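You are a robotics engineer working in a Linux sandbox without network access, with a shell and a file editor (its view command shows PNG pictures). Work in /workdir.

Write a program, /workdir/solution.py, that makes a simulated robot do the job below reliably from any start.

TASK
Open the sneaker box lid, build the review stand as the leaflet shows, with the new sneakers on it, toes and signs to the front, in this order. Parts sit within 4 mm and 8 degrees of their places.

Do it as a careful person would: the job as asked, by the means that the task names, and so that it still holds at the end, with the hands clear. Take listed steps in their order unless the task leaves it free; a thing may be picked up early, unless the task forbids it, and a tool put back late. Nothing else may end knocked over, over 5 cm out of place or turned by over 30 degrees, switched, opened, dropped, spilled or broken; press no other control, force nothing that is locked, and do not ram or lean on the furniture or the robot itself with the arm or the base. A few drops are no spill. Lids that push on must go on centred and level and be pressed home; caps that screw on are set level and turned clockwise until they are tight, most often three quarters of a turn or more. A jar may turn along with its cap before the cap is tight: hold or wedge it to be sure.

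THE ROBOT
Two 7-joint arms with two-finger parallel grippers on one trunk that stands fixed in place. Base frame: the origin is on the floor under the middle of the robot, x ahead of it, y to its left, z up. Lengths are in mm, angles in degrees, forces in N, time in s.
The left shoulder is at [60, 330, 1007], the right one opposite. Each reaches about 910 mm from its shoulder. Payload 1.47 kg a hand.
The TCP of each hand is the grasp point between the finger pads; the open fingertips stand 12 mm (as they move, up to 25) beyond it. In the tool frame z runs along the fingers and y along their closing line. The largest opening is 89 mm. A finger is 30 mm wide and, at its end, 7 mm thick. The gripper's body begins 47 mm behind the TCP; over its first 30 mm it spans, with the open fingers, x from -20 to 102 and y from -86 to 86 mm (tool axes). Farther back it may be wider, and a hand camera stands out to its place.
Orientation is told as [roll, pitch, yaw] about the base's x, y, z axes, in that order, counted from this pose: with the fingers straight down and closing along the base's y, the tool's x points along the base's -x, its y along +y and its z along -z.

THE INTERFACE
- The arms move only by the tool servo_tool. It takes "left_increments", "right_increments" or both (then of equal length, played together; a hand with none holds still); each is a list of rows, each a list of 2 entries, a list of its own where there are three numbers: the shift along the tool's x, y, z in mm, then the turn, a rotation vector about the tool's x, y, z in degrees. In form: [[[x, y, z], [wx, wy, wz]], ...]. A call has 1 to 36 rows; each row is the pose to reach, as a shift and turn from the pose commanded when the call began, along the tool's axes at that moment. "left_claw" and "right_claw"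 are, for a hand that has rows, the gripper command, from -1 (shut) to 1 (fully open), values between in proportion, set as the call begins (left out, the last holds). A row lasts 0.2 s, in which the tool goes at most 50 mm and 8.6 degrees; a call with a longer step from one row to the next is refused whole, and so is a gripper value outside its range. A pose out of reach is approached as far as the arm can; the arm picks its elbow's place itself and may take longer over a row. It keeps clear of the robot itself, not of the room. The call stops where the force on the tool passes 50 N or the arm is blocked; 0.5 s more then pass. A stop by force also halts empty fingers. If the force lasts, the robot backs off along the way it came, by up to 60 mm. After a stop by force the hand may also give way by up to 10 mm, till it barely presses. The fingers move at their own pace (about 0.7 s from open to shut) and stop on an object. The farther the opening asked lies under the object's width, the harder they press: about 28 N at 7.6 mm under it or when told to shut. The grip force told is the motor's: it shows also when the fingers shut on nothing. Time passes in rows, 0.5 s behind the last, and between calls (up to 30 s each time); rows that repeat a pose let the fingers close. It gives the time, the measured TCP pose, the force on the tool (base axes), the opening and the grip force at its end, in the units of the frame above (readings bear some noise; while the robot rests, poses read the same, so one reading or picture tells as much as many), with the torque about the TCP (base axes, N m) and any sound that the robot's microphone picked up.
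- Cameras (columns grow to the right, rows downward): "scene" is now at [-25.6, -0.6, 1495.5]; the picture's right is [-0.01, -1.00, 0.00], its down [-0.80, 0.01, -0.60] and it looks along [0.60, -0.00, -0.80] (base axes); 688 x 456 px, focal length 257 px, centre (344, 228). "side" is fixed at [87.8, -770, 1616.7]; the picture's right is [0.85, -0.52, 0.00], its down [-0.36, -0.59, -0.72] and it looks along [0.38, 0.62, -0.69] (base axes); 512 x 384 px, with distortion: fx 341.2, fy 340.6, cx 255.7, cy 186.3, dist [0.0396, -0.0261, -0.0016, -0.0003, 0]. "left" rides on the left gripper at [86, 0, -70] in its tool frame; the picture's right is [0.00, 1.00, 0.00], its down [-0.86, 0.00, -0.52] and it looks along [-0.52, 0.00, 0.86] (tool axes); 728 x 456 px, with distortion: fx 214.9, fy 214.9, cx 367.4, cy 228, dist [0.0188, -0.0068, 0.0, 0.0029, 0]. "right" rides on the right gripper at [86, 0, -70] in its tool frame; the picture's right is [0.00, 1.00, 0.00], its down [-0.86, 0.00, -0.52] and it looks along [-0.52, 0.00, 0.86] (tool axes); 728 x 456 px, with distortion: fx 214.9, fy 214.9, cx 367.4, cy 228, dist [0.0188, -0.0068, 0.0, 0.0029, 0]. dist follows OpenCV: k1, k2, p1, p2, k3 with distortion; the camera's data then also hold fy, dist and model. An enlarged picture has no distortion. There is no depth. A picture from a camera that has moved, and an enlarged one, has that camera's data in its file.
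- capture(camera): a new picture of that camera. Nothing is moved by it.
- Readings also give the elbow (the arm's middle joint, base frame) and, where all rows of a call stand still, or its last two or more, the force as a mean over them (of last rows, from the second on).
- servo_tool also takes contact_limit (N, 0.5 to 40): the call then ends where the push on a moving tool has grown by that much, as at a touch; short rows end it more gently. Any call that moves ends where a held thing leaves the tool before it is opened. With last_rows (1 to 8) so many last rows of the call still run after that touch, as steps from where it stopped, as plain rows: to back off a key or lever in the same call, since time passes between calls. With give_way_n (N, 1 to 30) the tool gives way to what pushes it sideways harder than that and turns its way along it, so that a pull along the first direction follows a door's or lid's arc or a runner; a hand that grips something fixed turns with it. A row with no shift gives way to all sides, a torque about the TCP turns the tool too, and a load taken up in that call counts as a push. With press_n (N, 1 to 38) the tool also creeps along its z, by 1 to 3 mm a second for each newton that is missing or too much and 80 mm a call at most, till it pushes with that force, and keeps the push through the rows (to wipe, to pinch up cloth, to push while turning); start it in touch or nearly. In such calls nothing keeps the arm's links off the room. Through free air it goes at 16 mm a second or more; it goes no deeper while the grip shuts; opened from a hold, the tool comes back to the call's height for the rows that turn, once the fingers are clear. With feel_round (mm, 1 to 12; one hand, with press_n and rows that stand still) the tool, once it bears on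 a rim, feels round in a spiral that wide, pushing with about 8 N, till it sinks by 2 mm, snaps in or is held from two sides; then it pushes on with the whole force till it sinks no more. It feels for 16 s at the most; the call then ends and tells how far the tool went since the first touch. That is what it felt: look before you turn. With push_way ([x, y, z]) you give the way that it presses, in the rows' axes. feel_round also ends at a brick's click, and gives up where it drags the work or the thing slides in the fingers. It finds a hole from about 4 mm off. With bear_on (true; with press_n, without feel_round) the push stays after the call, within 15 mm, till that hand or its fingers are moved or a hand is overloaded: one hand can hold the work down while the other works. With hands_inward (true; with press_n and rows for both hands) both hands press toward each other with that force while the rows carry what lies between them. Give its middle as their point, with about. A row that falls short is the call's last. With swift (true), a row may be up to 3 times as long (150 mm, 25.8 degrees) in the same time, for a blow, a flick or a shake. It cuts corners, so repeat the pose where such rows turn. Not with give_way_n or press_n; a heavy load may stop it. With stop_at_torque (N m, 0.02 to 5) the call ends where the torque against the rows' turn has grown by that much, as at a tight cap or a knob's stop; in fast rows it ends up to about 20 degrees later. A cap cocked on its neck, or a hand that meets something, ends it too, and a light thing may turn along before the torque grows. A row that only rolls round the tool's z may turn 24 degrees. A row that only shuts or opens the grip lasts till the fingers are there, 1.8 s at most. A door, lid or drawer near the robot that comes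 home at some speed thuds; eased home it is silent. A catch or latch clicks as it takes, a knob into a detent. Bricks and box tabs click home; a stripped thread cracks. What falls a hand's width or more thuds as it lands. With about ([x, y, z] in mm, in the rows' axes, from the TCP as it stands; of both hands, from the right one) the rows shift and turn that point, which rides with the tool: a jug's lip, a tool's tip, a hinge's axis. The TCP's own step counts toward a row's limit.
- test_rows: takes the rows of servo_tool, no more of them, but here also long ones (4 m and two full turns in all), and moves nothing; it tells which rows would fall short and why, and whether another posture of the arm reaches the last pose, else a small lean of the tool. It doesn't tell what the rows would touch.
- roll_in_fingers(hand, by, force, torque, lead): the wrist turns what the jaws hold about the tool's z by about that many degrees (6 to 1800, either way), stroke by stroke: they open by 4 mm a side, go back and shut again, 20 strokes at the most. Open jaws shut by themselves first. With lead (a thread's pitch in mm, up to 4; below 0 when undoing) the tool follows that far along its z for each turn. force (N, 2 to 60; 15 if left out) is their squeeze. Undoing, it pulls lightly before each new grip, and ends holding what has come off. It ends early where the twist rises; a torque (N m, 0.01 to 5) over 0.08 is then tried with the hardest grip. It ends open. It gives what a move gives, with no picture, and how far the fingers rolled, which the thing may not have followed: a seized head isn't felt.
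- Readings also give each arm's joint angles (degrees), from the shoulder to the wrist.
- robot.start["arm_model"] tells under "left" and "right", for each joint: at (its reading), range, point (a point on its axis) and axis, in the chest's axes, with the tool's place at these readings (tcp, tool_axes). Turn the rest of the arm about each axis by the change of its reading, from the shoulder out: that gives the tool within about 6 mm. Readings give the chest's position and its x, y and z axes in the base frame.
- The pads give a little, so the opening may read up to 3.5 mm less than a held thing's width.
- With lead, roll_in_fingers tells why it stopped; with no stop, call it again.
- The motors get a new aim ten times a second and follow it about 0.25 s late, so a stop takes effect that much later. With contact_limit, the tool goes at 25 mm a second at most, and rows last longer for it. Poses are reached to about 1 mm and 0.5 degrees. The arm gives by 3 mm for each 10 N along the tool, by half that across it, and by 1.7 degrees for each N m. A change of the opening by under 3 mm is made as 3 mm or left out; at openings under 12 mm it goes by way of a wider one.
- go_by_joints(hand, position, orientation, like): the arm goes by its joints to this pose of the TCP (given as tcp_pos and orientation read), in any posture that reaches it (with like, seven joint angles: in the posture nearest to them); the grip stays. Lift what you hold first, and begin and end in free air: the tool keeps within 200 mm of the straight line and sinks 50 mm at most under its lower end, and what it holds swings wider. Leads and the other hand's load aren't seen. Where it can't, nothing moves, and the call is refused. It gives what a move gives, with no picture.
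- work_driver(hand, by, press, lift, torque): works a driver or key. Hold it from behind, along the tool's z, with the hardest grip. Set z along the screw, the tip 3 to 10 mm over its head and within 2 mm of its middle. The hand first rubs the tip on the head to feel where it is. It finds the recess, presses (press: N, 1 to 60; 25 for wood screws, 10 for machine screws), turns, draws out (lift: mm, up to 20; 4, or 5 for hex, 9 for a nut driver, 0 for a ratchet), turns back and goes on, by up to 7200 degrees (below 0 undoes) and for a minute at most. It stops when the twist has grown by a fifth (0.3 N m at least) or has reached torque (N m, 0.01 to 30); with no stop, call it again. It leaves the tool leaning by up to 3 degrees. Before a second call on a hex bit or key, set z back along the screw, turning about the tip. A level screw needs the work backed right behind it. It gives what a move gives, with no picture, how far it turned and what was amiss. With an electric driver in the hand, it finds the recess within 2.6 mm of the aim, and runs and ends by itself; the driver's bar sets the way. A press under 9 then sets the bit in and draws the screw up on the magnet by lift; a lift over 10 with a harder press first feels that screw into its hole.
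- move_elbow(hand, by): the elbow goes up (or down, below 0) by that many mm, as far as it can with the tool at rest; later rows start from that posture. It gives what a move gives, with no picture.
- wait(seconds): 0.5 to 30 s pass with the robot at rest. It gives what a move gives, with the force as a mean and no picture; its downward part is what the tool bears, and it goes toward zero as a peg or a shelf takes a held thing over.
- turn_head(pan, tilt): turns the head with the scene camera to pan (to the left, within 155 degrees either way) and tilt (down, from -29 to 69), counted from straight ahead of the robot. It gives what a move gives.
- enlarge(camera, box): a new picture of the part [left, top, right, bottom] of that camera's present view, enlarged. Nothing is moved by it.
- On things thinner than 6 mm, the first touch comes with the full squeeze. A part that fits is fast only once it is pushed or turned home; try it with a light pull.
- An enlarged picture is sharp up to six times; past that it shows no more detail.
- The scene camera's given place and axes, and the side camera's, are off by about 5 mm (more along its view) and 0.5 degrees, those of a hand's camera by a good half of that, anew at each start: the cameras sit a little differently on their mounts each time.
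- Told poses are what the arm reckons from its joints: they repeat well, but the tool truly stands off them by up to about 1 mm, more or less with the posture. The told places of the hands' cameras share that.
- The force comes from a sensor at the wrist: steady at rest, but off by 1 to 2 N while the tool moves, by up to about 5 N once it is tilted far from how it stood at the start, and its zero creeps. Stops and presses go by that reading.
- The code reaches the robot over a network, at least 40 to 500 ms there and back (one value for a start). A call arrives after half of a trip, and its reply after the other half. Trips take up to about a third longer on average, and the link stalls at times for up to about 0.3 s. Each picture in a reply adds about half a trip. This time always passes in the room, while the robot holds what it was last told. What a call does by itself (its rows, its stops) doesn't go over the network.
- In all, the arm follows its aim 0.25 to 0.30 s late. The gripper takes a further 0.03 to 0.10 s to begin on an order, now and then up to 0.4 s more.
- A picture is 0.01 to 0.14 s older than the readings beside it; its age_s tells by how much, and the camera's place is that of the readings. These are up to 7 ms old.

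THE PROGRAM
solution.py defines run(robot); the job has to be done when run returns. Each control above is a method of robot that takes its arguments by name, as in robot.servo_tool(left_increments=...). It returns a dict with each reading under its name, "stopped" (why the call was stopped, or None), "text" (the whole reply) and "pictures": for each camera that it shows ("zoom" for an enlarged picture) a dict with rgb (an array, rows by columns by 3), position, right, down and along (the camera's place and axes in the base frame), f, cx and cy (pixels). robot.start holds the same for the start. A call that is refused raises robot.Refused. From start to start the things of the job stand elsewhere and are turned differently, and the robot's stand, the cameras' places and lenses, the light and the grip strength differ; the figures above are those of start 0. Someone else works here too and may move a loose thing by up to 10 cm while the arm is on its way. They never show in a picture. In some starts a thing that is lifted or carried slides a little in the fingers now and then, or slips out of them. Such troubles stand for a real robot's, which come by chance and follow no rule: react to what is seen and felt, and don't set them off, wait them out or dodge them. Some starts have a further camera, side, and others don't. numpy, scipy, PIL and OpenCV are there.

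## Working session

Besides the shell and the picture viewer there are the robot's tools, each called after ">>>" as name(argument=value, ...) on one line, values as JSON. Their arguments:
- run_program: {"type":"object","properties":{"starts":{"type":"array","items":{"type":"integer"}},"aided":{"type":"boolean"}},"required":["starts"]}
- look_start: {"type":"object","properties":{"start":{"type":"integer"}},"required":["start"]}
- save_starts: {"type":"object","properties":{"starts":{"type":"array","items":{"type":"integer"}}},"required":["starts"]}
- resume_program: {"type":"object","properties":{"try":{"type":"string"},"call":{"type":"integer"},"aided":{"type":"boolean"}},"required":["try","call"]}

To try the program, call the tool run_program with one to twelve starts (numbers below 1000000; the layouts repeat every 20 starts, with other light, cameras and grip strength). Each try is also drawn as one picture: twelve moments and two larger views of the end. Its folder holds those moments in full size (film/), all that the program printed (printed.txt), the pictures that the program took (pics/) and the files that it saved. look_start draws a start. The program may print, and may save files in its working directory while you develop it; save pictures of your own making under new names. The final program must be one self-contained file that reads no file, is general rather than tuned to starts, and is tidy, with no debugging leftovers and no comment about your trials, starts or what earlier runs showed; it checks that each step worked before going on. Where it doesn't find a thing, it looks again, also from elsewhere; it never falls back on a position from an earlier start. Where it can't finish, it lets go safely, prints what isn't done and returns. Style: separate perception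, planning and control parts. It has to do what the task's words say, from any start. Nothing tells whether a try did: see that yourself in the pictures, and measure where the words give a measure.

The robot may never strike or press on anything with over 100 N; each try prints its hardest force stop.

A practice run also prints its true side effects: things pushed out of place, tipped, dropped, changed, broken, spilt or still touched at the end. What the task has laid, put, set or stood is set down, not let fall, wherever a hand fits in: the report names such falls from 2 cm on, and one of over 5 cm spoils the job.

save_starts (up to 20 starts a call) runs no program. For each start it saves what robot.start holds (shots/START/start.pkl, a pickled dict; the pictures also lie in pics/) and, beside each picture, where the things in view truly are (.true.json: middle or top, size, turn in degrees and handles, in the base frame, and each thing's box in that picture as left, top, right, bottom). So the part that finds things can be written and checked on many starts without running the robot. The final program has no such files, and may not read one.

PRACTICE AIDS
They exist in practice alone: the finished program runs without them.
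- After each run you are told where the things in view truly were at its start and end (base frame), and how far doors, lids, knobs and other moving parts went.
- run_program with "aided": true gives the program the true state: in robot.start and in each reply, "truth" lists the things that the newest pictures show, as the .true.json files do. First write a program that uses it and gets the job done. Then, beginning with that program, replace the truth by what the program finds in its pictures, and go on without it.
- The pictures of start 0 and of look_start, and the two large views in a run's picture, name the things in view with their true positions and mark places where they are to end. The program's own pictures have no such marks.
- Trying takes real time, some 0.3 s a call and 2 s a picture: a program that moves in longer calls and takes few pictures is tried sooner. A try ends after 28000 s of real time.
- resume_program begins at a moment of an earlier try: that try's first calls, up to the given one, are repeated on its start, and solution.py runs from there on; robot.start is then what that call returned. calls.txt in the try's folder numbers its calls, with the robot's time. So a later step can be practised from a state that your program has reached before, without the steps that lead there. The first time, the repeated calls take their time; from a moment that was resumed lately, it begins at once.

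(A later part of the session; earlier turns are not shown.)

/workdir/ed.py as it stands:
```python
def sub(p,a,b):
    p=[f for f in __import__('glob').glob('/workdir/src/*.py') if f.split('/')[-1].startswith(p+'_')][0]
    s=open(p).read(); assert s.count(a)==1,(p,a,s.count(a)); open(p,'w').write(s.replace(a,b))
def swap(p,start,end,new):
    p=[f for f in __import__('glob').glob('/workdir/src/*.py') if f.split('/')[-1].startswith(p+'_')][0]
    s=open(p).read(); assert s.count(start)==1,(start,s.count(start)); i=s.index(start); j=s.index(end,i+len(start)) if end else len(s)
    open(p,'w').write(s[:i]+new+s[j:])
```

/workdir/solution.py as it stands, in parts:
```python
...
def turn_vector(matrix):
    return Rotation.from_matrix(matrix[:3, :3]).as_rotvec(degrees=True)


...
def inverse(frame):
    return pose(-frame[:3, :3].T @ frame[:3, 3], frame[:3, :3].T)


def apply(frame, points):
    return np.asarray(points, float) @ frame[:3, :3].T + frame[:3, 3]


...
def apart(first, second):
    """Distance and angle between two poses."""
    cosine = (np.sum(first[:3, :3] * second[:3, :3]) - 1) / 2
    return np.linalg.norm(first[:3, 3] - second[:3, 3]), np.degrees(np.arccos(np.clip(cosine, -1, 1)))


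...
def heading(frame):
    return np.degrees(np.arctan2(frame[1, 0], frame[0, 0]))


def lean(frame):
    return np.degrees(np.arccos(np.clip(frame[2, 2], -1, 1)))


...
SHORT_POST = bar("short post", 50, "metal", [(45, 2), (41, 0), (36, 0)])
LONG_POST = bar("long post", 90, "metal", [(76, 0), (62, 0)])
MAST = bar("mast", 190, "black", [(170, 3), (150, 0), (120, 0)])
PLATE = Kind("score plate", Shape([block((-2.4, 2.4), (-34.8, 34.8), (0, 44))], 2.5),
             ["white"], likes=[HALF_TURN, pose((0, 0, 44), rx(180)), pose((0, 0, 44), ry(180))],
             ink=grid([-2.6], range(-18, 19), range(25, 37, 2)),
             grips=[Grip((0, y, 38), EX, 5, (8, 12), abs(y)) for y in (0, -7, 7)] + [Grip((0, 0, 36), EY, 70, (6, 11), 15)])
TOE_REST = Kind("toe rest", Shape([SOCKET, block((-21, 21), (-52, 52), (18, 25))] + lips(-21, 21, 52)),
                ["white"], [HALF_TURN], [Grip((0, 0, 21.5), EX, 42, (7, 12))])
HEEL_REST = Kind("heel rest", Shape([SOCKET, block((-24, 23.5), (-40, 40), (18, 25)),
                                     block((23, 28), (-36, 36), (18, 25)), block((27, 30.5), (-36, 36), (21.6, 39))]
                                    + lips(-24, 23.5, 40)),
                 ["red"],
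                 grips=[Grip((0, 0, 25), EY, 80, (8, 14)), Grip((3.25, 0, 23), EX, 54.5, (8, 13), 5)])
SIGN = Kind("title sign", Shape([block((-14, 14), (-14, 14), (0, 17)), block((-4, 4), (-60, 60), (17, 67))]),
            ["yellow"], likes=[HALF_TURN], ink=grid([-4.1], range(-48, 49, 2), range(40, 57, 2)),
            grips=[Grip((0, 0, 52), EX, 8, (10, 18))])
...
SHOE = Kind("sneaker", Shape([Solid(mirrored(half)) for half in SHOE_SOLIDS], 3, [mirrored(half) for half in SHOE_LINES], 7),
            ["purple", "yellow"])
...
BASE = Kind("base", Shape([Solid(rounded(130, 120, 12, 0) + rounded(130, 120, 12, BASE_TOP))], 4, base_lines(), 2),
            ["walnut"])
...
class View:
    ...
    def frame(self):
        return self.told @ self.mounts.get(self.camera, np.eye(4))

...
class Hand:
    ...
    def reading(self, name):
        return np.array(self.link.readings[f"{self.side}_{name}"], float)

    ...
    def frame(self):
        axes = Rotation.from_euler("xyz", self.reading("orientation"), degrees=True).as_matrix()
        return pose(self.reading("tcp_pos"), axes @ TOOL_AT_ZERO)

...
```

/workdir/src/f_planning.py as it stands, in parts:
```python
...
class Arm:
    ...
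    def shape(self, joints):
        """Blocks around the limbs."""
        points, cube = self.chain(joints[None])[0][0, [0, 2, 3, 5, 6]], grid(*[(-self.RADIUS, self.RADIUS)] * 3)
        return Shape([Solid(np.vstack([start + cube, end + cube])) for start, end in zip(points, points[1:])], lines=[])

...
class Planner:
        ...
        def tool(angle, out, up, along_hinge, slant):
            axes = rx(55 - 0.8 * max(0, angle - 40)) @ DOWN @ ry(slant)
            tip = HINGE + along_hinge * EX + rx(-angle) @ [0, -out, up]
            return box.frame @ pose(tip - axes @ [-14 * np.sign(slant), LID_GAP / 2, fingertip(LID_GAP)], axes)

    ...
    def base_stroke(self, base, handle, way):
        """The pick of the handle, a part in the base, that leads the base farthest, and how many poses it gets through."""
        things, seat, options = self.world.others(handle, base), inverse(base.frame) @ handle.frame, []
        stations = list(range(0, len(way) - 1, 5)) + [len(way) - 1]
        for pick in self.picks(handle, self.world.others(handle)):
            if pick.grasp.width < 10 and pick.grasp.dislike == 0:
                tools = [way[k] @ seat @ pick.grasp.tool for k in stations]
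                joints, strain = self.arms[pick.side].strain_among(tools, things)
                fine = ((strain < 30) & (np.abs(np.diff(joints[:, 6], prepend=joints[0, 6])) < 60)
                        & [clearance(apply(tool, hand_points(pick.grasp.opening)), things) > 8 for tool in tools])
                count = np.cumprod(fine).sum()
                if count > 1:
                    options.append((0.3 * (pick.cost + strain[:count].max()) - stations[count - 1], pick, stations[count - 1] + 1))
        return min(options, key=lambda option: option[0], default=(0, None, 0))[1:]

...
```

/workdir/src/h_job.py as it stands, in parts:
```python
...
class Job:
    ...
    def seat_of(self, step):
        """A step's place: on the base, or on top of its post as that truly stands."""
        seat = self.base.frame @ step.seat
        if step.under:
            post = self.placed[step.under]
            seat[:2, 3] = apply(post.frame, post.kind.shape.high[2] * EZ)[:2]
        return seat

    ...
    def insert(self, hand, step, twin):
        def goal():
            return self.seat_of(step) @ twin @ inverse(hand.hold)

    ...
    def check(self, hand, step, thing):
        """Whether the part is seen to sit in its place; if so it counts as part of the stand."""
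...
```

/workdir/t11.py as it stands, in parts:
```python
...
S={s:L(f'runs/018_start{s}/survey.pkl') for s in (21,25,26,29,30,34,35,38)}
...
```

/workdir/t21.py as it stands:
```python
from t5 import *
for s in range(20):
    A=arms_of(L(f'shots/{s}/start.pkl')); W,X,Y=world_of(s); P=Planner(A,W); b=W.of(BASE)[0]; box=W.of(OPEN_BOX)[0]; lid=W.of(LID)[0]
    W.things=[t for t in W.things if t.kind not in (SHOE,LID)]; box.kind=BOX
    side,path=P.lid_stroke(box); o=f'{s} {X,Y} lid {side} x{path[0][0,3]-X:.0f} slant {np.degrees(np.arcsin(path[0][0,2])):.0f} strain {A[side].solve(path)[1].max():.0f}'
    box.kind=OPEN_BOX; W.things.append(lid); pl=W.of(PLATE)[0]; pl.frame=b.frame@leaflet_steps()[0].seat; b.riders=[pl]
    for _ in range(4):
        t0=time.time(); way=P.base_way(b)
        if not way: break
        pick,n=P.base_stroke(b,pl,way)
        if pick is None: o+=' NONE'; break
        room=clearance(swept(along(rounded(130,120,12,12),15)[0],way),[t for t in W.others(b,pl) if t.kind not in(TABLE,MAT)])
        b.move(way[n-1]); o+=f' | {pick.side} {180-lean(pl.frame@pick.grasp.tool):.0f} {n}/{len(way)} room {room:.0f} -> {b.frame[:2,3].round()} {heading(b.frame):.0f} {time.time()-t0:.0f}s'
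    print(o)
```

```bash
cd /workdir; python3 - <<'E'
import sys; sys.path.insert(0,'/workdir')
from ed import *
sub('f','things) > 8 for tool in tools])','things) > 2 for tool in tools])')
E
python3 t21.py | grep '^5'; ls runs/019_start2 runs/019_start2/pics | head -20; head -5 runs/019_start2/calls.txt | cut -c1-200; df -h /workdir | tail -1
cat > exp/spy.py <<'E'


# ---------------- development only
import pickle,time,traceback
np.set_printoptions(precision=1,suppress=True,linewidth=200)
NAMES={'short stand post':SHORT_POST,'long stand post':LONG_POST,'sign mast':MAST,'score plate':PLATE,'toe rest':TOE_REST,'heel rest':HEEL_REST,'title sign':SIGN,'stand base':BASE,'right trail sneaker':SHOE,'left trail sneaker':SHOE}
KINDS={k:v for k,v in globals().items() if isinstance(v,Kind)}; KNAME={v:k for k,v in KINDS.items()}
class Spy: truth=[]; clock=0; calls=0; fit=None; job=None; log=open('log.txt','w'); looks={}
def log(*a): print(f'{Spy.clock:5.0f} #{Spy.calls}',*a,file=Spy.log,flush=True)
def wrapm(cls,name):
    def deco(f):
        old=getattr(cls,name); setattr(cls,name,lambda *a,**k:f(old,*a,**k))
    return deco
def err(kind,frame):
    c=[t for t in Spy.truth if NAMES.get(t['name']) is kind]
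    if not c: return ''
    m=apply(frame,[0,0,44] if kind is SHOE else kind.shape.middle); t=min(c,key=lambda t:np.linalg.norm(t['centre']-m))
    period=360/max(1,len([w for w in kind.twins if w[2,2]>.9]))
    dy=(heading(frame)-(t['yaw']+(180 if kind is SHOE else 90))+period/2)%period-period/2
    return f"ERR{m-t['centre']} yaw{dy:.0f} tilt {lean(frame):.1f}/{t['tilt']}"+(' '+t['name'][:5] if kind is SHOE else '')
@wrapm(Link,'call')
def _(old,s,name,**k):
    r=old(s,name,**k); Spy.clock=r.get('clock',Spy.clock); Spy.calls+=1
    if r.get('truth'): Spy.truth=r['truth']+[t for t in Spy.truth if Spy.calls-Spy.tcall<2 and t not in r['truth']] if hasattr(Spy,'tcall') else r['truth']; Spy.tcall=Spy.calls
    if name=='test_rows':
        bad=[(q,r[q]) for q in r if 'fall short' in q and r[q]]
        if bad: log('   TEST',str(bad)[:250])
    elif r.get('stopped') or r.get('sound') or name=='go_by_joints' or any('out of reach' in q for q in r): log('   ',name,str(r.get('stopped'))[:110],r.get('sound') or '',[q for q in r if 'out of reach' in q] or '')
    return r
_fit=fit_kind
def fit_kind(*a,**k): Spy.fit=_fit(*a,**k); return Spy.fit
_best=best_fit
def best_fit(f): Spy.fit=_best(f); return Spy.fit
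@wrapm(Eyes,'look')
def _(old,s,*a):
    v=old(s,*a); v.number=Spy.calls
    Spy.looks[Spy.calls]=dict(camera=v.camera,mounts=dict(s.mounts),own=[([q.corners for q in sh.solids],f) for sh,f in v.own],things=[(KNAME.get(t.kind),t.frame) for t in Spy.job.world.things],truth=Spy.truth,
        hands={h:(H.frame,H.gap,H.hold,H.load and KNAME[H.load.kind]) for h,H in s.hands.items()})
    pickle.dump(Spy.looks,open('looks.pkl','wb')); return v
@wrapm(World,'track')
def _(old,s,views,t,*a):
    f=t.frame; r=old(s,views,t,*a); log('  track',t.kind.name,[v.number for v in views],r,f'{Spy.fit.score:.2f} n{Spy.fit.count}',np.array(apart(f,Spy.fit.frame)),err(t.kind,Spy.fit.frame)); return r
@wrapm(World,'fits')
def _(old,s,views,k,*a):
    r=old(s,views,k,*a); log('  fits',k.name,[v.number for v in views],[round(float(f.score),2) for f in r[:5]],r[0].frame[:3,3] if r else ''); return r
@wrapm(World,'add')
def _(old,s,k,f):
    log('  add',k.name,f[:3,3],round(heading(f)),err(k,f)); return old(s,k,f)
@wrapm(Scout,'calibrate')
def _(old,s,side):
    r=old(s,side); m=s.eyes.mounts[side]; log('calibrated',side,f'{Spy.fit.score:.2f}',m[:3,3],turn_vector(m),err(BASE,Spy.fit.frame)); return r
@wrapm(Planner,'next_move')
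def _(old,s,*a):
    m,d=old(s,*a); log('MOVE',m and (m.thing.kind.name,m.side,round(m.cost),'direct' if d else f'stage {m.place[:3,3]}',f'tilt {180-lean(m.thing.frame@m.grasp.tool):.0f}>{180-lean(m.place@m.grasp.tool):.0f} w{m.grasp.width} at {m.thing.middle} margin {s.margin}')); return m,d
@wrapm(Hand,'pinch')
def _(old,s,tool,w):
    try: old(s,tool,w)
    finally: log('  pinch',s.gap,s.frame[:3,3]-tool[:3,3],s.reading('joint angles').round())
@wrapm(Hand,'let_down')
def _(old,s,goal,d):
    Spy.goal=goal; Spy.free=s.reading('wrist_force')
    try: r=old(s,goal,d)
    finally: Spy.goal=None
    log('  let_down',r,s.frame[:3,3]-goal[:3,3],s.gap); return r
@wrapm(Hand,'play')
def _(old,s,*a,**k):
    r=old(s,*a,**k)
    if getattr(Spy,'goal',None) is not None and k: log('    down','feel' if 'feel_round' in k else '',s.frame[:3,3]-Spy.goal[:3,3],s.reading('wrist_force')-Spy.free)
    return r
@wrapm(Job,'measure_hold')
def _(old,s,h,views):
    a=h.hold; e=err(h.load.kind,h.frame@a); old(s,h,views); d=Spy.fit.frame@inverse(h.frame@a); d=inverse(h.frame)@d@h.frame
    log('  hold',[v.number for v in views],f'{Spy.fit.score:.2f} n{Spy.fit.count}',d[:3,3],turn_vector(d),'was',e,'now',err(h.load.kind,h.frame@h.hold))
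@wrapm(Job,'check')
def _(old,s,h,step,t):
    r=old(s,h,step,t); d=inverse(s.seat_of(step))@Spy.fit.frame; log('  CHECK',step.name,r,f'{Spy.fit.score:.2f} n{Spy.fit.count}',d[:3,3],turn_vector(d),err(t.kind,Spy.fit.frame)); return r
@wrapm(Job,'__init__')
def _(old,s,robot): Spy.job=s; Spy.truth=robot.start.get('truth',[]); old(s,robot)
_print=print
def print(*a,**k):
    if 'file' in k: return _print(*a,**k)
    log('==',*a)
    if not str(a[0]).startswith('done'): _print(*a)
_run=run
def run(robot):
    try: _run(robot)
    except Exception: log(traceback.format_exc()); raise
    _print('clock',Spy.clock,'calls',Spy.calls,'looks',len(Spy.looks),'cpu',round(time.process_time()))
E
cat > b3.sh <<'E'
cd /workdir; cat src/*.py exp/spy.py > solution.py; python3 -m pyflakes solution.py 2>/dev/null | grep -v "redefinition\|unused"
E
sh b3.sh
```

```text
5 (595.0, 171.0) lid left x-100 slant 0 strain 0 | left 15 46/46 room 10 -> [ 565. -113.] 0 0s
runs/019_start2:
calls.txt
d-1_0.pkl
d-1_0.png
d-1_1.pkl
d-1_1.png
d-1_2.pkl
d-1_2.png
d-1_3.pkl
d-1_3.png
d1_0.pkl
d1_0.png
d1_1.pkl
d1_1.png
d1_2.pkl
d1_2.png
film
film.png
l-1_0.pkl
l-1_0.png
1 3.4 s go_by_joints
2 6.8 s go_by_joints
3 7.0 s test_rows
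4 11.3 s servo_tool
5 11.5 s enlarge
/dev/vda        252G  2.1G   80G   3% /
```

>>> run_program(starts=[2], aided=true)

```text
start 2: the program crashed; ended at 132 s after 58 calls; force stops 0; side effects: none; picture: runs/020_start2/film.png
truly, at the start (base frame, mm): sneaker box lid middle [495.0, 221.0, 831.0], turned to -0.0 degrees (shut 0.0, open 165.0); stand base middle [495.0, -60.0, 728.0], turned -90.0 degrees; short stand post middle [615.0, -231.0, 741.0], turned 180.0 degrees; short stand post middle [517.0, -549.0, 741.0], turned -25.0 degrees; heel rest middle [481.0, -285.0, 735.0], turned -90.0 degrees; toe rest middle [390.0, -290.0, 732.0], turned -90.0 degrees; long stand post middle [613.0, -340.0, 761.0], turned -90.0 degrees; long stand post middle [613.0, -390.0, 761.0], turned -90.0 degrees; heel rest middle [692.0, -410.0, 729.0], turned -76.0 degrees; toe rest middle [419.0, -512.0, 732.0], turned -31.0 degrees; sign mast middle [613.0, -490.0, 811.0], turned -90.0 degrees; title sign middle [551.0, -325.0, 749.0], turned -90.0 degrees; score plate middle [547.0, -485.0, 738.0], turned -90.0 degrees
truly, at the end (base frame, mm): sneaker box lid middle [495.0, 461.0, 872.0], turned to 165.0 degrees (shut 0.0, open 165.0); stand base middle [495.0, -60.0, 728.0], turned -90.0 degrees; short stand post middle [615.0, -231.0, 741.0], turned 179.0 degrees; short stand post middle [517.0, -549.0, 741.0], turned -26.0 degrees; heel rest middle [481.0, -285.0, 735.0], turned -90.0 degrees; toe rest middle [390.0, -290.0, 732.0], turned -90.0 degrees; right trail sneaker middle [495.0, 287.0, 763.0], turned 180.0 degrees; long stand post middle [613.0, -340.0, 761.0], turned -90.0 degrees; long stand post middle [613.0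, -390.0, 761.0], turned -90.0 degrees; heel rest middle [692.0, -410.0, 729.0], turned -76.0 degrees; toe rest middle [419.0, -512.0, 732.0], turned -31.0 degrees; left trail sneaker middle [495.0, 185.0, 763.0], turned 180.0 degrees; sign mast middle [613.0, -490.0, 811.0], turned -90.0 degrees; title sign middle [551.0, -325.0, 749.0], turned -90.0 degrees; score plate middle [547.0, -485.0, 738.0], turned -90.0 degrees; sneaker box middle [495.0, 236.0, 775.0], turned -90.0 degrees
truly, parts that move: sneaker box lid turns from 0 (shut) to 165 (open) degrees: -0 at the start, -0 to 165 on the way, 165 at the end
Traceback (most recent call last):
  File "solution.py", line 1910, in run
    try: _run(robot)
         ~~~~^^^^^^^
  File "solution.py", line 1820, in run
    job.run()
    ~~~~~~~^^
  File "solution.py", line 1603, in run
    self.persist("open the lid", self.open_lid)
    ~~~~~~~~~~~~^^^^^^^^^^^^^^^^^^^^^^^^^^^^^^^
  File "solution.py", line 1618, in persist
    if action():
       ~~~~~~^^
  File "solution.py", line 1655, in open_lid
    shoes.sort(key=lambda shoe: -apply(inverse(shoes[0].frame), shoe.middle)[1])
    ~~~~~~~~~~^^^^^^^^^^^^^^^^^^^^^^^^^^^^^^^^^^^^^^^^^^^^^^^^^^^^^^^^^^^^^^^^^^
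  File "solution.py", line 1655, in <lambda>
    shoes.sort(key=lambda shoe: -apply(inverse(shoes[0].frame), shoe.middle)[1])
                                               ~~~~~^^^
IndexError: list index out of range
```

```bash
cd /workdir; cat runs/020_start2/log.txt | cut -c1-170; ls runs/020_start2/pics | head -8; wc -l src/*
```

```text
    3 #1     go_by_joints None  
    7 #2     go_by_joints None  
    8 #5   fits box [5] [0.6, 0.27, 0.25, 0.16] [497.7 231.1 716. ]
    8 #5   add box [497.7 231.1 716. ] 0 
    8 #5   fits base [5] [0.63, 0.53, 0.4, 0.34] [493.8 -60.8 716. ]
    8 #5   add base [493.8 -60.8 716. ] 0 ERR[-1.2 -0.8 -0. ] yaw-0 tilt 0.0/0
    8 #5   fits leaflet [5] [0.69, 0.45, 0.44, 0.4] [753.9 -22.4 710. ]
    8 #5   add leaflet [753.9 -22.4 710. ] -1 
   26 #15   fits base [15] [0.47, 0.31, 0.29, 0.23] [499.3 -56.  716. ]
   26 #15   track base [15] True 0.45 n508 [0.3 0.5] ERR[-0.9 -0.7 -0. ] yaw0 tilt 0.0/0
   26 #15 calibrated right 0.76 [-1.4 -0.7  6.3] [-0.  -0.2  0.1] ERR[-0.8 -0.  -0. ] yaw0 tilt 0.0/0
   26 #15   fits work board [5] [0.44, 0.28, 0.21, 0.2] [493. -97. 716.]
   26 #15   add work board [493. -97. 716.] 0 
   26 #15   add rack [493. -97. 716.] 0 
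   26 #15   add table [493. -97. 716.] 0 
   26 #15   add what stands behind [493. -97. 716.] 0 
   37 #23   track box [5] True 0.60 n387 [1.6 0.3] 
   37 #23   track leaflet [5] True 0.67 n161 [2.9 0.5] 
   37 #23   fits title sign [18, 22, 23] [0.63, 0.63, 0.3, 0.27, 0.26] [ 550.5 -324.5  716. ]
   37 #23   add title sign [ 550.5 -324.5  716. ] 0 ERR[-0.5  0.5  0.5] yaw0 tilt 0.0/0
   37 #23   fits heel rest [18, 22, 23] [0.62, 0.56, 0.43, 0.37, 0.27] [ 477.1 -284.8  716. ]
   37 #23   add heel rest [ 477.1 -284.8  716. ] 0 ERR[-0.6  0.2  0.5] yaw0 tilt 0.0/0
   37 #23   add heel rest [ 687.9 -410.6  710. ] 14 ERR[-0.9  0.2  0.5] yaw0 tilt 0.0/0
   37 #23   fits toe rest [18, 22, 23] [0.6, 0.54, 0.28, 0.27, 0.27] [ 420.3 -512.6  716. ]
   37 #23   add toe rest [ 420.3 -512.6  716. ] 59 ERR[ 1.3 -0.6  0.5] yaw-0 tilt 0.0/0
   37 #23   add toe rest [ 389.1 -290.2  716. ] 0 ERR[-0.9 -0.2  0.5] yaw0 tilt 0.0/0
   37 #23   fits score plate [18, 22, 23] [0.57, 0.57, 0.33, 0.31, 0.3] [ 546.9 -484.3  716. ]
   37 #23   add score plate [ 546.9 -484.3  716. ] -1 ERR[-0.1  0.7  0. ] yaw-1 tilt 0.0/0
   37 #23   fits mast [18, 22, 23] [0.68, 0.34, 0.32, 0.32, 0.31] [ 613.3 -489.1  716. ]
   37 #23   add mast [ 613.3 -489.1  716. ] 0 ERR[0.3 0.9 0. ] yaw0 tilt 0.0/0
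   37 #23   fits long post [18, 22, 23] [0.66, 0.62, 0.4, 0.35, 0.32] [ 612.9 -389.3  716. ]
   37 #23   add long post [ 612.9 -389.3  716. ] 0 ERR[-0.1  0.7  0. ] yaw-0 tilt 0.0/0
   37 #23   add long post [ 612.9 -339.4  716. ] 0 ERR[-0.1  0.6  0. ] yaw-0 tilt 0.0/0
   37 #23   fits short post [18, 22, 23] [0.62, 0.62, 0.34, 0.33, 0.33] [ 517.3 -548.8  716. ]
   37 #23   add short post [ 517.3 -548.8  716. ] 63 ERR[0.3 0.2 0. ] yaw-2 tilt 0.0/0
   37 #23   add short post [ 614.5 -230.5  716. ] 1 ERR[-0.5  0.5  0. ] yaw1 tilt 0.0/0
   87 #36   track base [36] True 0.72 n490 [3.1 0.3] ERR[ 2.3  0.5 -0. ] yaw0 tilt 0.0/0
   87 #36 calibrated left 0.79 [0.3 0.1 0.1] [-0.3 -0.   0. ] ERR[ 0.8 -0.6 -0. ] yaw0 tilt 0.0/0
   98 #44   fits box [40, 43, 44] [0.53, 0.24, 0.23, 0.15] [496.9 233.  716. ]
   98 #44   track box [40, 43, 44] True 0.53 n731 [0.5 0.3] 
  105 #48   track box [47, 48] True 0.45 n348 [0.9 0.4] 
  122 #51   add lid [496.4 344.  836. ] 1 
  131 #58   track open box [54, 57, 58] True 0.62 n950 [1.3 0.6] 
  131 #58   fits sneaker [54, 57, 58] [0.73, 0.7, 0.35, 0.33] [495.9 184.8 719. ]
  131 #58   add sneaker [495.9 184.8 719. ] 0 ERR[ 0.9 -0.2  0. ] yaw0 tilt 0.0/0 left 
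  131 #58   add sneaker [495.4 286.8 719. ] 1 ERR[ 0.4 -0.2  0. ] yaw1 tilt 0.0/0 right
  131 #58 Traceback (most recent call last):
  File "solution.py", line 1910, in run
    try: _run(robot)
         ~~~~^^^^^^^
  File "solution.py", line 1820, in run
    job.run()
    ~~~~~~~^^
  File "solution.py", line 1603, in run
    self.persist("open the lid", self.open_lid)
    ~~~~~~~~~~~~^^^^^^^^^^^^^^^^^^^^^^^^^^^^^^^
  File "solution.py", line 1618, in persist
    if action():
       ~~~~~~^^
  File "solution.py", line 1655, in open_lid
    shoes.sort(key=lambda shoe: -apply(inverse(shoes[0].frame), shoe.middle)[1])
    ~~~~~~~~~~^^^^^^^^^^^^^^^^^^^^^^^^^^^^^^^^^^^^^^^^^^^^^^^^^^^^^^^^^^^^^^^^^^
  File "solution.py", line 1655, in <lambda>
    shoes.sort(key=lambda shoe: -apply(inverse(shoes[0].frame), shoe.middle)[1])
                                               ~~~~~^^^
IndexError: list index out of range

000_left.json
000_left.png
000_right.json
000_right.png
000_scene.json
000_scene.png
000_side.json
000_side.png
  239 src/a_geometry.py
  240 src/b_models.py
  181 src/c_vision.py
  236 src/d_search.py
   32 src/e_eyes.py
  352 src/f_planning.py
  173 src/g_control.py
  371 src/h_job.py
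 1824 total
```

```bash
cd /workdir; python3 - <<'E'
import sys; sys.path.insert(0,'/workdir')
from ed import *
sub('h','''                shoes.sort(key=lambda shoe: -apply(inverse(shoes[0].frame), shoe.middle)[1])
''','''                shoes = sorted(shoes, key=lambda shoe: -apply(inverse(shoes[0].frame), shoe.middle)[1])
''')
E
sh b3.sh; ls runs/020_start2/pics | tail -4
```

```text
072_zoom.json
072_zoom.png
073_zoom.json
073_zoom.png
```

>>> run_program(starts=[2], aided=true)

```text
start 2: the program ran to its end; ended at 1555 s after 587 calls; force stops 0; side effects: none; picture: runs/021_start2/film.png
truly, at the start (base frame, mm): sneaker box lid middle [495.0, 221.0, 831.0], turned to -0.0 degrees (shut 0.0, open 165.0); stand base middle [495.0, -60.0, 728.0], turned -90.0 degrees; short stand post middle [615.0, -231.0, 741.0], turned 180.0 degrees; short stand post middle [517.0, -549.0, 741.0], turned -25.0 degrees; heel rest middle [481.0, -285.0, 735.0], turned -90.0 degrees; toe rest middle [390.0, -290.0, 732.0], turned -90.0 degrees; long stand post middle [613.0, -340.0, 761.0], turned -90.0 degrees; long stand post middle [613.0, -390.0, 761.0], turned -90.0 degrees; heel rest middle [692.0, -410.0, 729.0], turned -76.0 degrees; toe rest middle [419.0, -512.0, 732.0], turned -31.0 degrees; sign mast middle [613.0, -490.0, 811.0], turned -90.0 degrees; title sign middle [551.0, -325.0, 749.0], turned -90.0 degrees; score plate middle [547.0, -485.0, 738.0], turned -90.0 degrees
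truly, at the end (base frame, mm): sneaker box lid middle [496.0, 462.0, 872.0], turned to 165.0 degrees (shut 0.0, open 165.0); stand base middle [495.0, -60.0, 728.0], turned -90.0 degrees; short stand post middle [593.0, 2.0, 747.0], turned 180.0 degrees; short stand post middle [462.0, 2.0, 747.0], turned -90.0 degrees; heel rest middle [599.0, -122.0, 817.0], turned -91.0 degrees; toe rest middle [461.0, -124.0, 814.0], turned -90.0 degrees; right trail sneaker middle [494.0, 4.0, 826.0], turned 178.0 degrees; long stand post middle [461.0, -123.0, 767.0], turned -90.0 degrees; long stand post middle [594.0, -122.0, 767.0], turned -90.0 degrees; heel rest middle [597.0, 2.0, 776.0], turned -90.0 degrees; toe rest middle [462.0, 2.0, 773.0], turned -91.0 degrees; left trail sneaker middle [500.0, -129.0, 867.0], turned -177.0 degrees; sign mast middle [613.0, -490.0, 811.0], turned -90.0 degrees; title sign middle [551.0, -325.0, 749.0], turned -90.0 degrees; score plate middle [388.0, -60.0, 744.0], turned -90.0 degrees; sneaker box middle [495.0, 238.0, 775.0], turned -90.0 degrees
truly, parts that move: sneaker box lid turns from 0 (shut) to 165 (open) degrees: -0 at the start, -0 to 165 on the way, 165 at the end
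trying to place the left toe rest: the left hand finds no way
trying to place the left sneaker: no grasp fits
trying to place the left sneaker: no grasp fits
trying to place the left sneaker: no grasp fits
trying to place the left sneaker: no grasp fits
trying to place the left sneaker: no grasp fits
trying to place the left sneaker: no grasp fits
trying to place the left sneaker: no grasp fits
given up: could not place the left sneaker
not done: ['left sneaker', 'mast', 'title sign']
clock 1554.7 calls 587 looks 172 cpu 1072
```

```bash
cd /workdir; grep -v "fits\|  add" runs/021_start2/log.txt | sed -n '10,135p' | cut -c1-215
```

```text
  106 #50   track box [49, 50] True 0.47 n352 [0.4 0.1] 
  134 #62   track open box [57, 61, 62] True 0.64 n854 [1.9 0.5] 
  134 #62 == done: open the lid
  134 #62 MOVE ('score plate', 'right', 20, 'direct', 'tilt 15>15 w5 at [ 546.9 -484.3  738. ] margin 2.5')
  148 #69   track score plate [69] True 0.88 n97 [0.8 0.9] ERR[0.4 1.2 0. ] yaw1 tilt 0.0/0
  154 #72   pinch 4.8 [-0.6  0.3 -0.3] [-14.  24.   2. 122. -28.  34. -80.]
  162 #78   track base [77] True 0.72 n292 [2.1 0.3] ERR[-0.7  0.6 -0. ] yaw0 tilt 0.0/0
  162 #78   hold [77, 78] 0.64 n137 [-2.  -0.1 -4.2] [0.2 0.1 0. ] was ERR[-0.8  0.5  0.2] yaw0 tilt 0.4/0 now ERR[-0.9 -0.2  4.8] yaw0 tilt 0.4/0
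  166 #80     servo_tool stopped in row 4 (right hand): the force on the tool changed by as much as was asked; the commanded pose now l  
  166 #80     down  [ 0.5  0.7 20.6] [-0.3 -0.1  0.6]
  170 #81     servo_tool stopped in row 12 (right hand): it sank and bears again, or is held from two sides; the commanded pose is now   
  170 #81     down feel [-0.7  0.1  3.9] [-0.2  0.2  0.4]
  171 #82     servo_tool stopped in row 3 (right hand): the force on the tool changed by as much as was asked; the commanded pose now l  
  171 #82     down  [-0.3 -0.1  4.2] [-0.1 -0.3  1.3]
  173 #83     servo_tool stopped in row 3 (right hand): the force on the tool changed by as much as was asked; the commanded pose now l  
  173 #83     down  [-0.3 -0.   4.1] [-0.2 -0.3  0.9]
  174 #84     servo_tool stopped in row 3 (right hand): the force on the tool changed by as much as was asked; the commanded pose now l  
  174 #84     down  [-0.3 -0.1  4.2] [ 0.  -0.7  0.7]
  175 #85     servo_tool stopped in row 3 (right hand): the force on the tool changed by as much as was asked; the commanded pose now l  
  175 #85     down  [-0.3 -0.1  4.1] [-0.2 -0.4  1.2]
  175 #85   let_down True [-0.3 -0.1  4.1] 4.8
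  179 #89   track base [88] True 0.79 n216 [0.4 0. ] ERR[-0.4  0.3 -0. ] yaw0 tilt 0.0/0
  179 #89   CHECK score plate False 0.74 n176 [-0.  -0.   2.7] [-0.4 -0.1 -0.6] ERR[-0.5  0.2  2.7] yaw-0 tilt 0.4/0
  179 #89 MOVE ('score plate', 'left', 2, 'direct', 'tilt 0>0 w5 at [386.5 -59.8 746.7] margin 2.5')
  192 #95   track score plate [95] True 0.83 n96 [2.9 1.1] ERR[ 0.6 -2.5  2.7] yaw1 tilt 0.4/0
  197 #98   pinch 5.3 [-0.3  0.3 -0.1] [ 30.  26.  20. 119. -14.  37. -29.]
  203 #104   track base [103] True 0.76 n325 [1.8 0.4] ERR[ 1.4  0.1 -0. ] yaw0 tilt 0.0/0
  203 #104   hold [103, 104] 0.72 n139 [-2.5 -0.3  1.2] [ 0.1 -0.  -0.1] was ERR[-1.9 -0.9 -2.5] yaw-1 tilt 0.2/0 now ERR[ 0.5 -0.3  1.4] yaw-0 tilt 0.3/0
  208 #107     servo_tool stopped in row 6 (left hand): the force on the tool changed by as much as was asked; the commanded pose now li  
  208 #107     down  [-0.3  0.1 17.5] [0.  0.3 0. ]
  212 #108     servo_tool stopped in row 12 (left hand): it sank and bears again, or is held from two sides; the commanded pose is now t  
  212 #108     down feel [-0.5  1.   1.1] [-0.2  0.5  0.9]
  212 #108   let_down True [-0.5  1.   1.1] 4.8
  215 #112   track base [111] True 0.85 n214 [0.4 0.1] ERR[ 1.   0.1 -0. ] yaw0 tilt 0.0/0
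  215 #112   CHECK score plate True 0.74 n171 [-0.   0.1  1.1] [-0.6 -0.   0.1] ERR[-0.  -0.3  1.1] yaw1 tilt 0.6/0
  215 #112 == done: place the score plate
  215 #112 == done: turn the base to the front
  215 #112 MOVE ('short post', 'right', 4, 'direct', 'tilt 0>0 w16 at [ 614.2 -230.2  741. ] margin 2.5')
  231 #118   track short post [118] True 0.87 n95 [0.9 1.1] ERR[-0.2  0.1  0. ] yaw1 tilt 0.0/0
  237 #121   pinch 16.0 [ 0.   0.4 -0.4] [  3.  34.   8. 106.  -6.  41. -76.]
  243 #127   track base [126] True 0.56 n300 [1.1 0. ] ERR[ 0.2 -0.7 -0. ] yaw0 tilt 0.0/0
  243 #127   hold [126, 127] 0.79 n73 [-1.4  0.2  0.1] [-0.   0.7 -0. ] was ERR[-0.7  0.4 -0.4] yaw0 tilt 0.1/0 now ERR[-0.5 -0.6 -0.5] yaw0 tilt 0.8/0
  249 #129     down  [-0.2 -0.3 -0.3] [-1.4 -1.3  4. ]
  249 #129   let_down True [-0.2 -0.3 -0.3] 16.0
  253 #133   track base [132] True 0.72 n308 [0.6 0.2] ERR[-0.3 -0.4 -0. ] yaw0 tilt 0.0/0
  253 #133   CHECK rear short post True 0.86 n139 [-0.  -0.2 -0.8] [0.5 0.2 0.3] ERR[-0.5 -0.3 -0.8] yaw1 tilt 0.5/0
  253 #133 == done: place the rear short post
  253 #133 MOVE ('short post', 'right', 4, 'direct', 'tilt 0>0 w16 at [ 517.4 -549.   741. ] margin 2.5')
  261 #137   track short post [137] True 0.86 n93 [0.9 2.5] ERR[-0.4  0.5  0. ] yaw1 tilt 0.0/0
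  268 #141   pinch 16.0 [-0.3 -0.  -0.1] [-10.  26. -15. 120.  11.  36.  -8.]
  276 #146   track base [145] True 0.77 n188 [0.5 0. ] ERR[-0.3  0.1 -0. ] yaw0 tilt 0.0/0
  276 #146   hold [145, 146] 0.70 n66 [0.3 0.4 0.5] [-0.  1. -0.] was ERR[-0.5  0.5 -0.3] yaw0 tilt 0.4/1 now ERR[-0.9 -0.3 -0.8] yaw0 tilt 0.6/1
  280 #148     servo_tool stopped in row 7 (right hand): the force on the tool changed by as much as was asked; the commanded pose now l  
  280 #148     down  [-0.8  0.1 14.2] [-0.1 -0.1  0.2]
  281 #149     servo_tool stopped in row 3 (right hand): the force on the tool changed by as much as was asked; the commanded pose now l  
  281 #149     down  [-0.7  0.1 14.2] [-0.6 -0.1  0.2]
  282 #150     servo_tool stopped in row 3 (right hand): the force on the tool changed by as much as was asked; the commanded pose now l  
  282 #150     down  [-0.7 -0.  13.8] [-0.5 -0.1  0. ]
  285 #151     servo_tool stopped in row 10 (right hand): the force on the tool changed by as much as was asked; the commanded pose now   
  285 #151     down  [-0.2 -0.4 -0.4] [-0.1  0.1  0.3]
  285 #151   let_down True [-0.2 -0.4 -0.4] 16.0
  289 #155   track base [154] True 0.87 n154 [0.1 0. ] ERR[-0.4  0.2  0. ] yaw0 tilt 0.0/0
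  289 #155   CHECK front short post True 0.85 n128 [-0.1 -0.   1.8] [ 0.6  0.2 -0.2] ERR[-0.6 -0.3  1.8] yaw0 tilt 0.7/0
  289 #155 == done: place the front short post
  289 #155 MOVE ('long post', 'right', 0, 'direct', 'tilt 0>0 w16 at [ 613.  -389.2  761. ] margin 2.5')
  299 #159   track long post [159] True 0.82 n103 [0.7 0.1] ERR[0.3 0.2 0. ] yaw0 tilt 0.0/0
  304 #162   pinch 16.0 [ 0.6 -0.5  0.1] [-18.  30.  13. 107.  -9.  44. -90.]
  313 #169   track base [168] True 0.73 n211 [0.5 0.1] ERR[-0.8 -0.1  0. ] yaw0 tilt 0.0/0
  313 #169   hold [168, 169] 0.84 n133 [-0.4  0.2  0.4] [0.1 0.9 0.1] was ERR[-0.5 -0.8  0.2] yaw-0 tilt 0.1/0 now ERR[-0.4 -0.6 -0.1] yaw-0 tilt 0.8/0
  320 #172     servo_tool stopped in row 15 (right hand): the force on the tool changed by as much as was asked; the commanded pose now   
  320 #172     down  [ 0.   0.1 -0.2] [-0.4 -0.2  1.2]
  320 #172   let_down True [ 0.   0.1 -0.2] 16.0
  323 #176   track base [175] True 0.83 n168 [0.3 0. ] ERR[-0.5 -0.1  0. ] yaw0 tilt 0.0/0
  323 #176   CHECK rear long post True 0.87 n201 [ 0.  -0.2 -0.1] [ 0.1  0.3 -0.1] ERR[ 0.1  0.1 -0.1] yaw0 tilt 0.3/0
  323 #176 == done: place the rear long post
  323 #176 MOVE ('long post', 'right', 0, 'direct', 'tilt 0>0 w16 at [ 612.9 -339.2  761. ] margin 2.5')
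  328 #179   track long post [179] True 0.79 n103 [1.  0.3] ERR[ 0.3 -0.1  0. ] yaw1 tilt 0.0/0
  333 #182   pinch 16.0 [ 0.3 -0.4 -0.4] [-15.  29.  15. 108. -10.  44. -85.]
  341 #188   track base [187] True 0.81 n208 [0.5 0.1] ERR[-0.4  0.4  0. ] yaw0 tilt 0.0/0
  341 #188   hold [187, 188] 0.90 n119 [ 2.8  0.3 -1.8] [ 0.  -0.9 -0. ] was ERR[-0.3 -1.3 -0.1] yaw0 tilt 0.4/1 now ERR[-0.1 -0.1  1.7] yaw0 tilt 1.1/1
  348 #191     servo_tool stopped in row 14 (right hand): the force on the tool changed by as much as was asked; the commanded pose now   
  348 #191     down  [-0.2  0.2  1.7] [0.2 0.  0.8]
  348 #191   let_down True [-0.2  0.2  1.7] 16.0
  351 #195   track base [194] True 0.85 n174 [0.3 0.1] ERR[-0.5  0.1  0. ] yaw0 tilt 0.0/0
  351 #195   CHECK front long post True 0.92 n194 [-0.1  0.   0.8] [-0.3  0.1  0.1] ERR[-0.2  0.2  0.8] yaw0 tilt 0.3/0
  351 #195 == done: place the front long post
  351 #195 MOVE ('heel rest', 'right', 0, 'direct', 'tilt 0>0 w80 at [ 691.2 -409.6  729.5] margin 2.5')
  358 #199   track heel rest [199] True 0.89 n213 [1.4 0.1] ERR[0.5 0.  0.5] yaw0 tilt 0.0/0
  364 #202   pinch 80.1 [0.5 0.3 0.6] [-10.  49.   4.  84.  -4.  48. -19.]
  372 #208   track base [207] True 0.61 n223 [0.2 0.2] ERR[-0.7  0.1  0. ] yaw0 tilt 0.0/0
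  372 #208   hold [207, 208] 0.74 n348 [-0.6  0.6 -0.1] [-0.  -0.5 -0.1] was ERR[-0.2  0.4  0. ] yaw0 tilt 0.1/0 now ERR[-0.9 -0.2  0.1] yaw0 tilt 0.4/0
  379 #211     servo_tool stopped in row 13 (right hand): the force on the tool changed by as much as was asked; the commanded pose now   
  379 #211     down  [0.8 0.5 0.7] [-0.4  0.   0.5]
  379 #211   let_down True [0.8 0.5 0.7] 80.1
  382 #215   track base [214] True 0.74 n238 [0.5 0.1] ERR[-0.8 -0.4  0. ] yaw0 tilt 0.0/0
  382 #215   CHECK right heel rest True 0.82 n473 [ 1.1  0.3 -0.2] [ 0.1 -0.8 -0.4] ERR[-0.8 -0.4  0.3] yaw-0 tilt 0.8/0
  382 #215 == done: place the right heel rest
  382 #215 MOVE ('heel rest', 'right', 3, 'direct', 'tilt 0>0 w80 at [ 480.6 -284.8  735.5] margin 2.5')
  386 #218   track heel rest [218] True 0.82 n213 [1.2 0.1] ERR[-1.6 -0.1  0.5] yaw0 tilt 0.0/0
  392 #221   pinch 80.1 [ 0.6 -0.1 -0.1] [  4.  17.   2. 140.  -2.  24.   7.]
  398 #226   track base [225] True 0.66 n164 [0.9 0.2] ERR[-0.9  0.5  0. ] yaw-0 tilt 0.0/0
  398 #226   hold [225, 226] 0.75 n332 [ 0.5  0.4 -0.8] [-0.1 -0.2 -0. ] was ERR[-0.9  0.4 -0.3] yaw0 tilt 0.4/0 now ERR[-0.4  0.   0.5] yaw0 tilt 0.1/0
  405 #229     servo_tool stopped in row 13 (right hand): the force on the tool changed by as much as was asked; the commanded pose now   
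  405 #229     down  [0.6 0.6 0.7] [0.  0.1 1.3]
  405 #229   let_down True [0.6 0.6 0.7] 80.1
  408 #233   track base [232] True 0.74 n222 [0.4 0.1] ERR[-1.2  0.3  0. ] yaw0 tilt 0.0/0
  408 #233   CHECK left heel rest True 0.80 n477 [0.2 0.3 0.4] [-0.   0.6 -0.4] ERR[-0.9  0.4 -0.1] yaw-0 tilt 0.6/0
  408 #233 == done: place the left heel rest
  408 #233 MOVE ('toe rest', 'right', 5, 'direct', 'tilt 0>0 w42 at [ 420.5 -512.9  732.5] margin 2.5')
  413 #236   track toe rest [236] True 0.73 n185 [0.4 0.3] ERR[ 1.2 -0.8  0.5] yaw-0 tilt 0.0/0
  419 #239   pinch 41.7 [-0.2 -0.2  0.6] [-12.  14. -13. 143.   8.  24.  -2.]
  429 #246   track base [245] True 0.76 n164 [1.5 0.1] ERR[0.3 0.1 0. ] yaw0 tilt 0.0/0
  429 #246   hold [245, 246] 0.78 n301 [-1.2 -0.1  2.4] [-0.   0.6 -0. ] was ERR[-1.2 -1.6  4. ] yaw-0 tilt 0.0/1 now ERR[-1.1 -0.6  1.6] yaw0 tilt 0.6/1
  434 #248     servo_tool stopped in row 13 (right hand): the force on the tool changed by as much as was asked; the commanded pose now   
  434 #248     down  [-0.4  0.4  1.3] [-0.1 -0.1  0.8]
  434 #248   let_down True [-0.4  0.4  1.3] 42.0
  438 #252   track base [251] True 0.83 n137 [0.8 0.1] ERR[-0.4  0.6  0. ] yaw0 tilt 0.0/0
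  438 #252   CHECK right toe rest True 0.81 n393 [-0.3 -0.3  2. ] [-0.4  1.2 -0.1] ERR[-1.5 -0.2  2.5] yaw0 tilt 1.3/0
  438 #252 == done: place the right toe rest
  438 #252 MOVE ('toe rest', 'left', 10, 'direct', 'tilt 0>0 w42 at [ 388.8 -290.3  732.5] margin 2.5')
  449 #258 == trying to place the left toe rest: the left hand finds no way
  449 #258 MOVE ('toe rest', 'left', 10, 'direct', 'tilt 15>15 w42 at [ 388.8 -290.3  732.5] margin 2.5')
  456 #262   track toe rest [262] True 0.81 n182 [1.6 0.3] ERR[ 0.4 -0.2  0.5] yaw0 tilt 0.0/0
  463 #266   pinch 42.0 [ 0.1 -0.1  0.6] [ 42.  55.  25.  80. -21.  37. -20.]
  469 #271   track base [270] True 0.66 n165 [1.6 0.3] ERR[ 0.9 -0.4  0. ] yaw0 tilt 0.0/0
  469 #271   hold [270, 271] 0.68 n325 [-0.7 -0.2  0. ] [-0.  1. -0.] was ERR[ 0.2 -0.5  0.2] yaw0 tilt 0.1/0 now ERR[ 0.4 -0.2  0.1] yaw0 tilt 1.0/0
```

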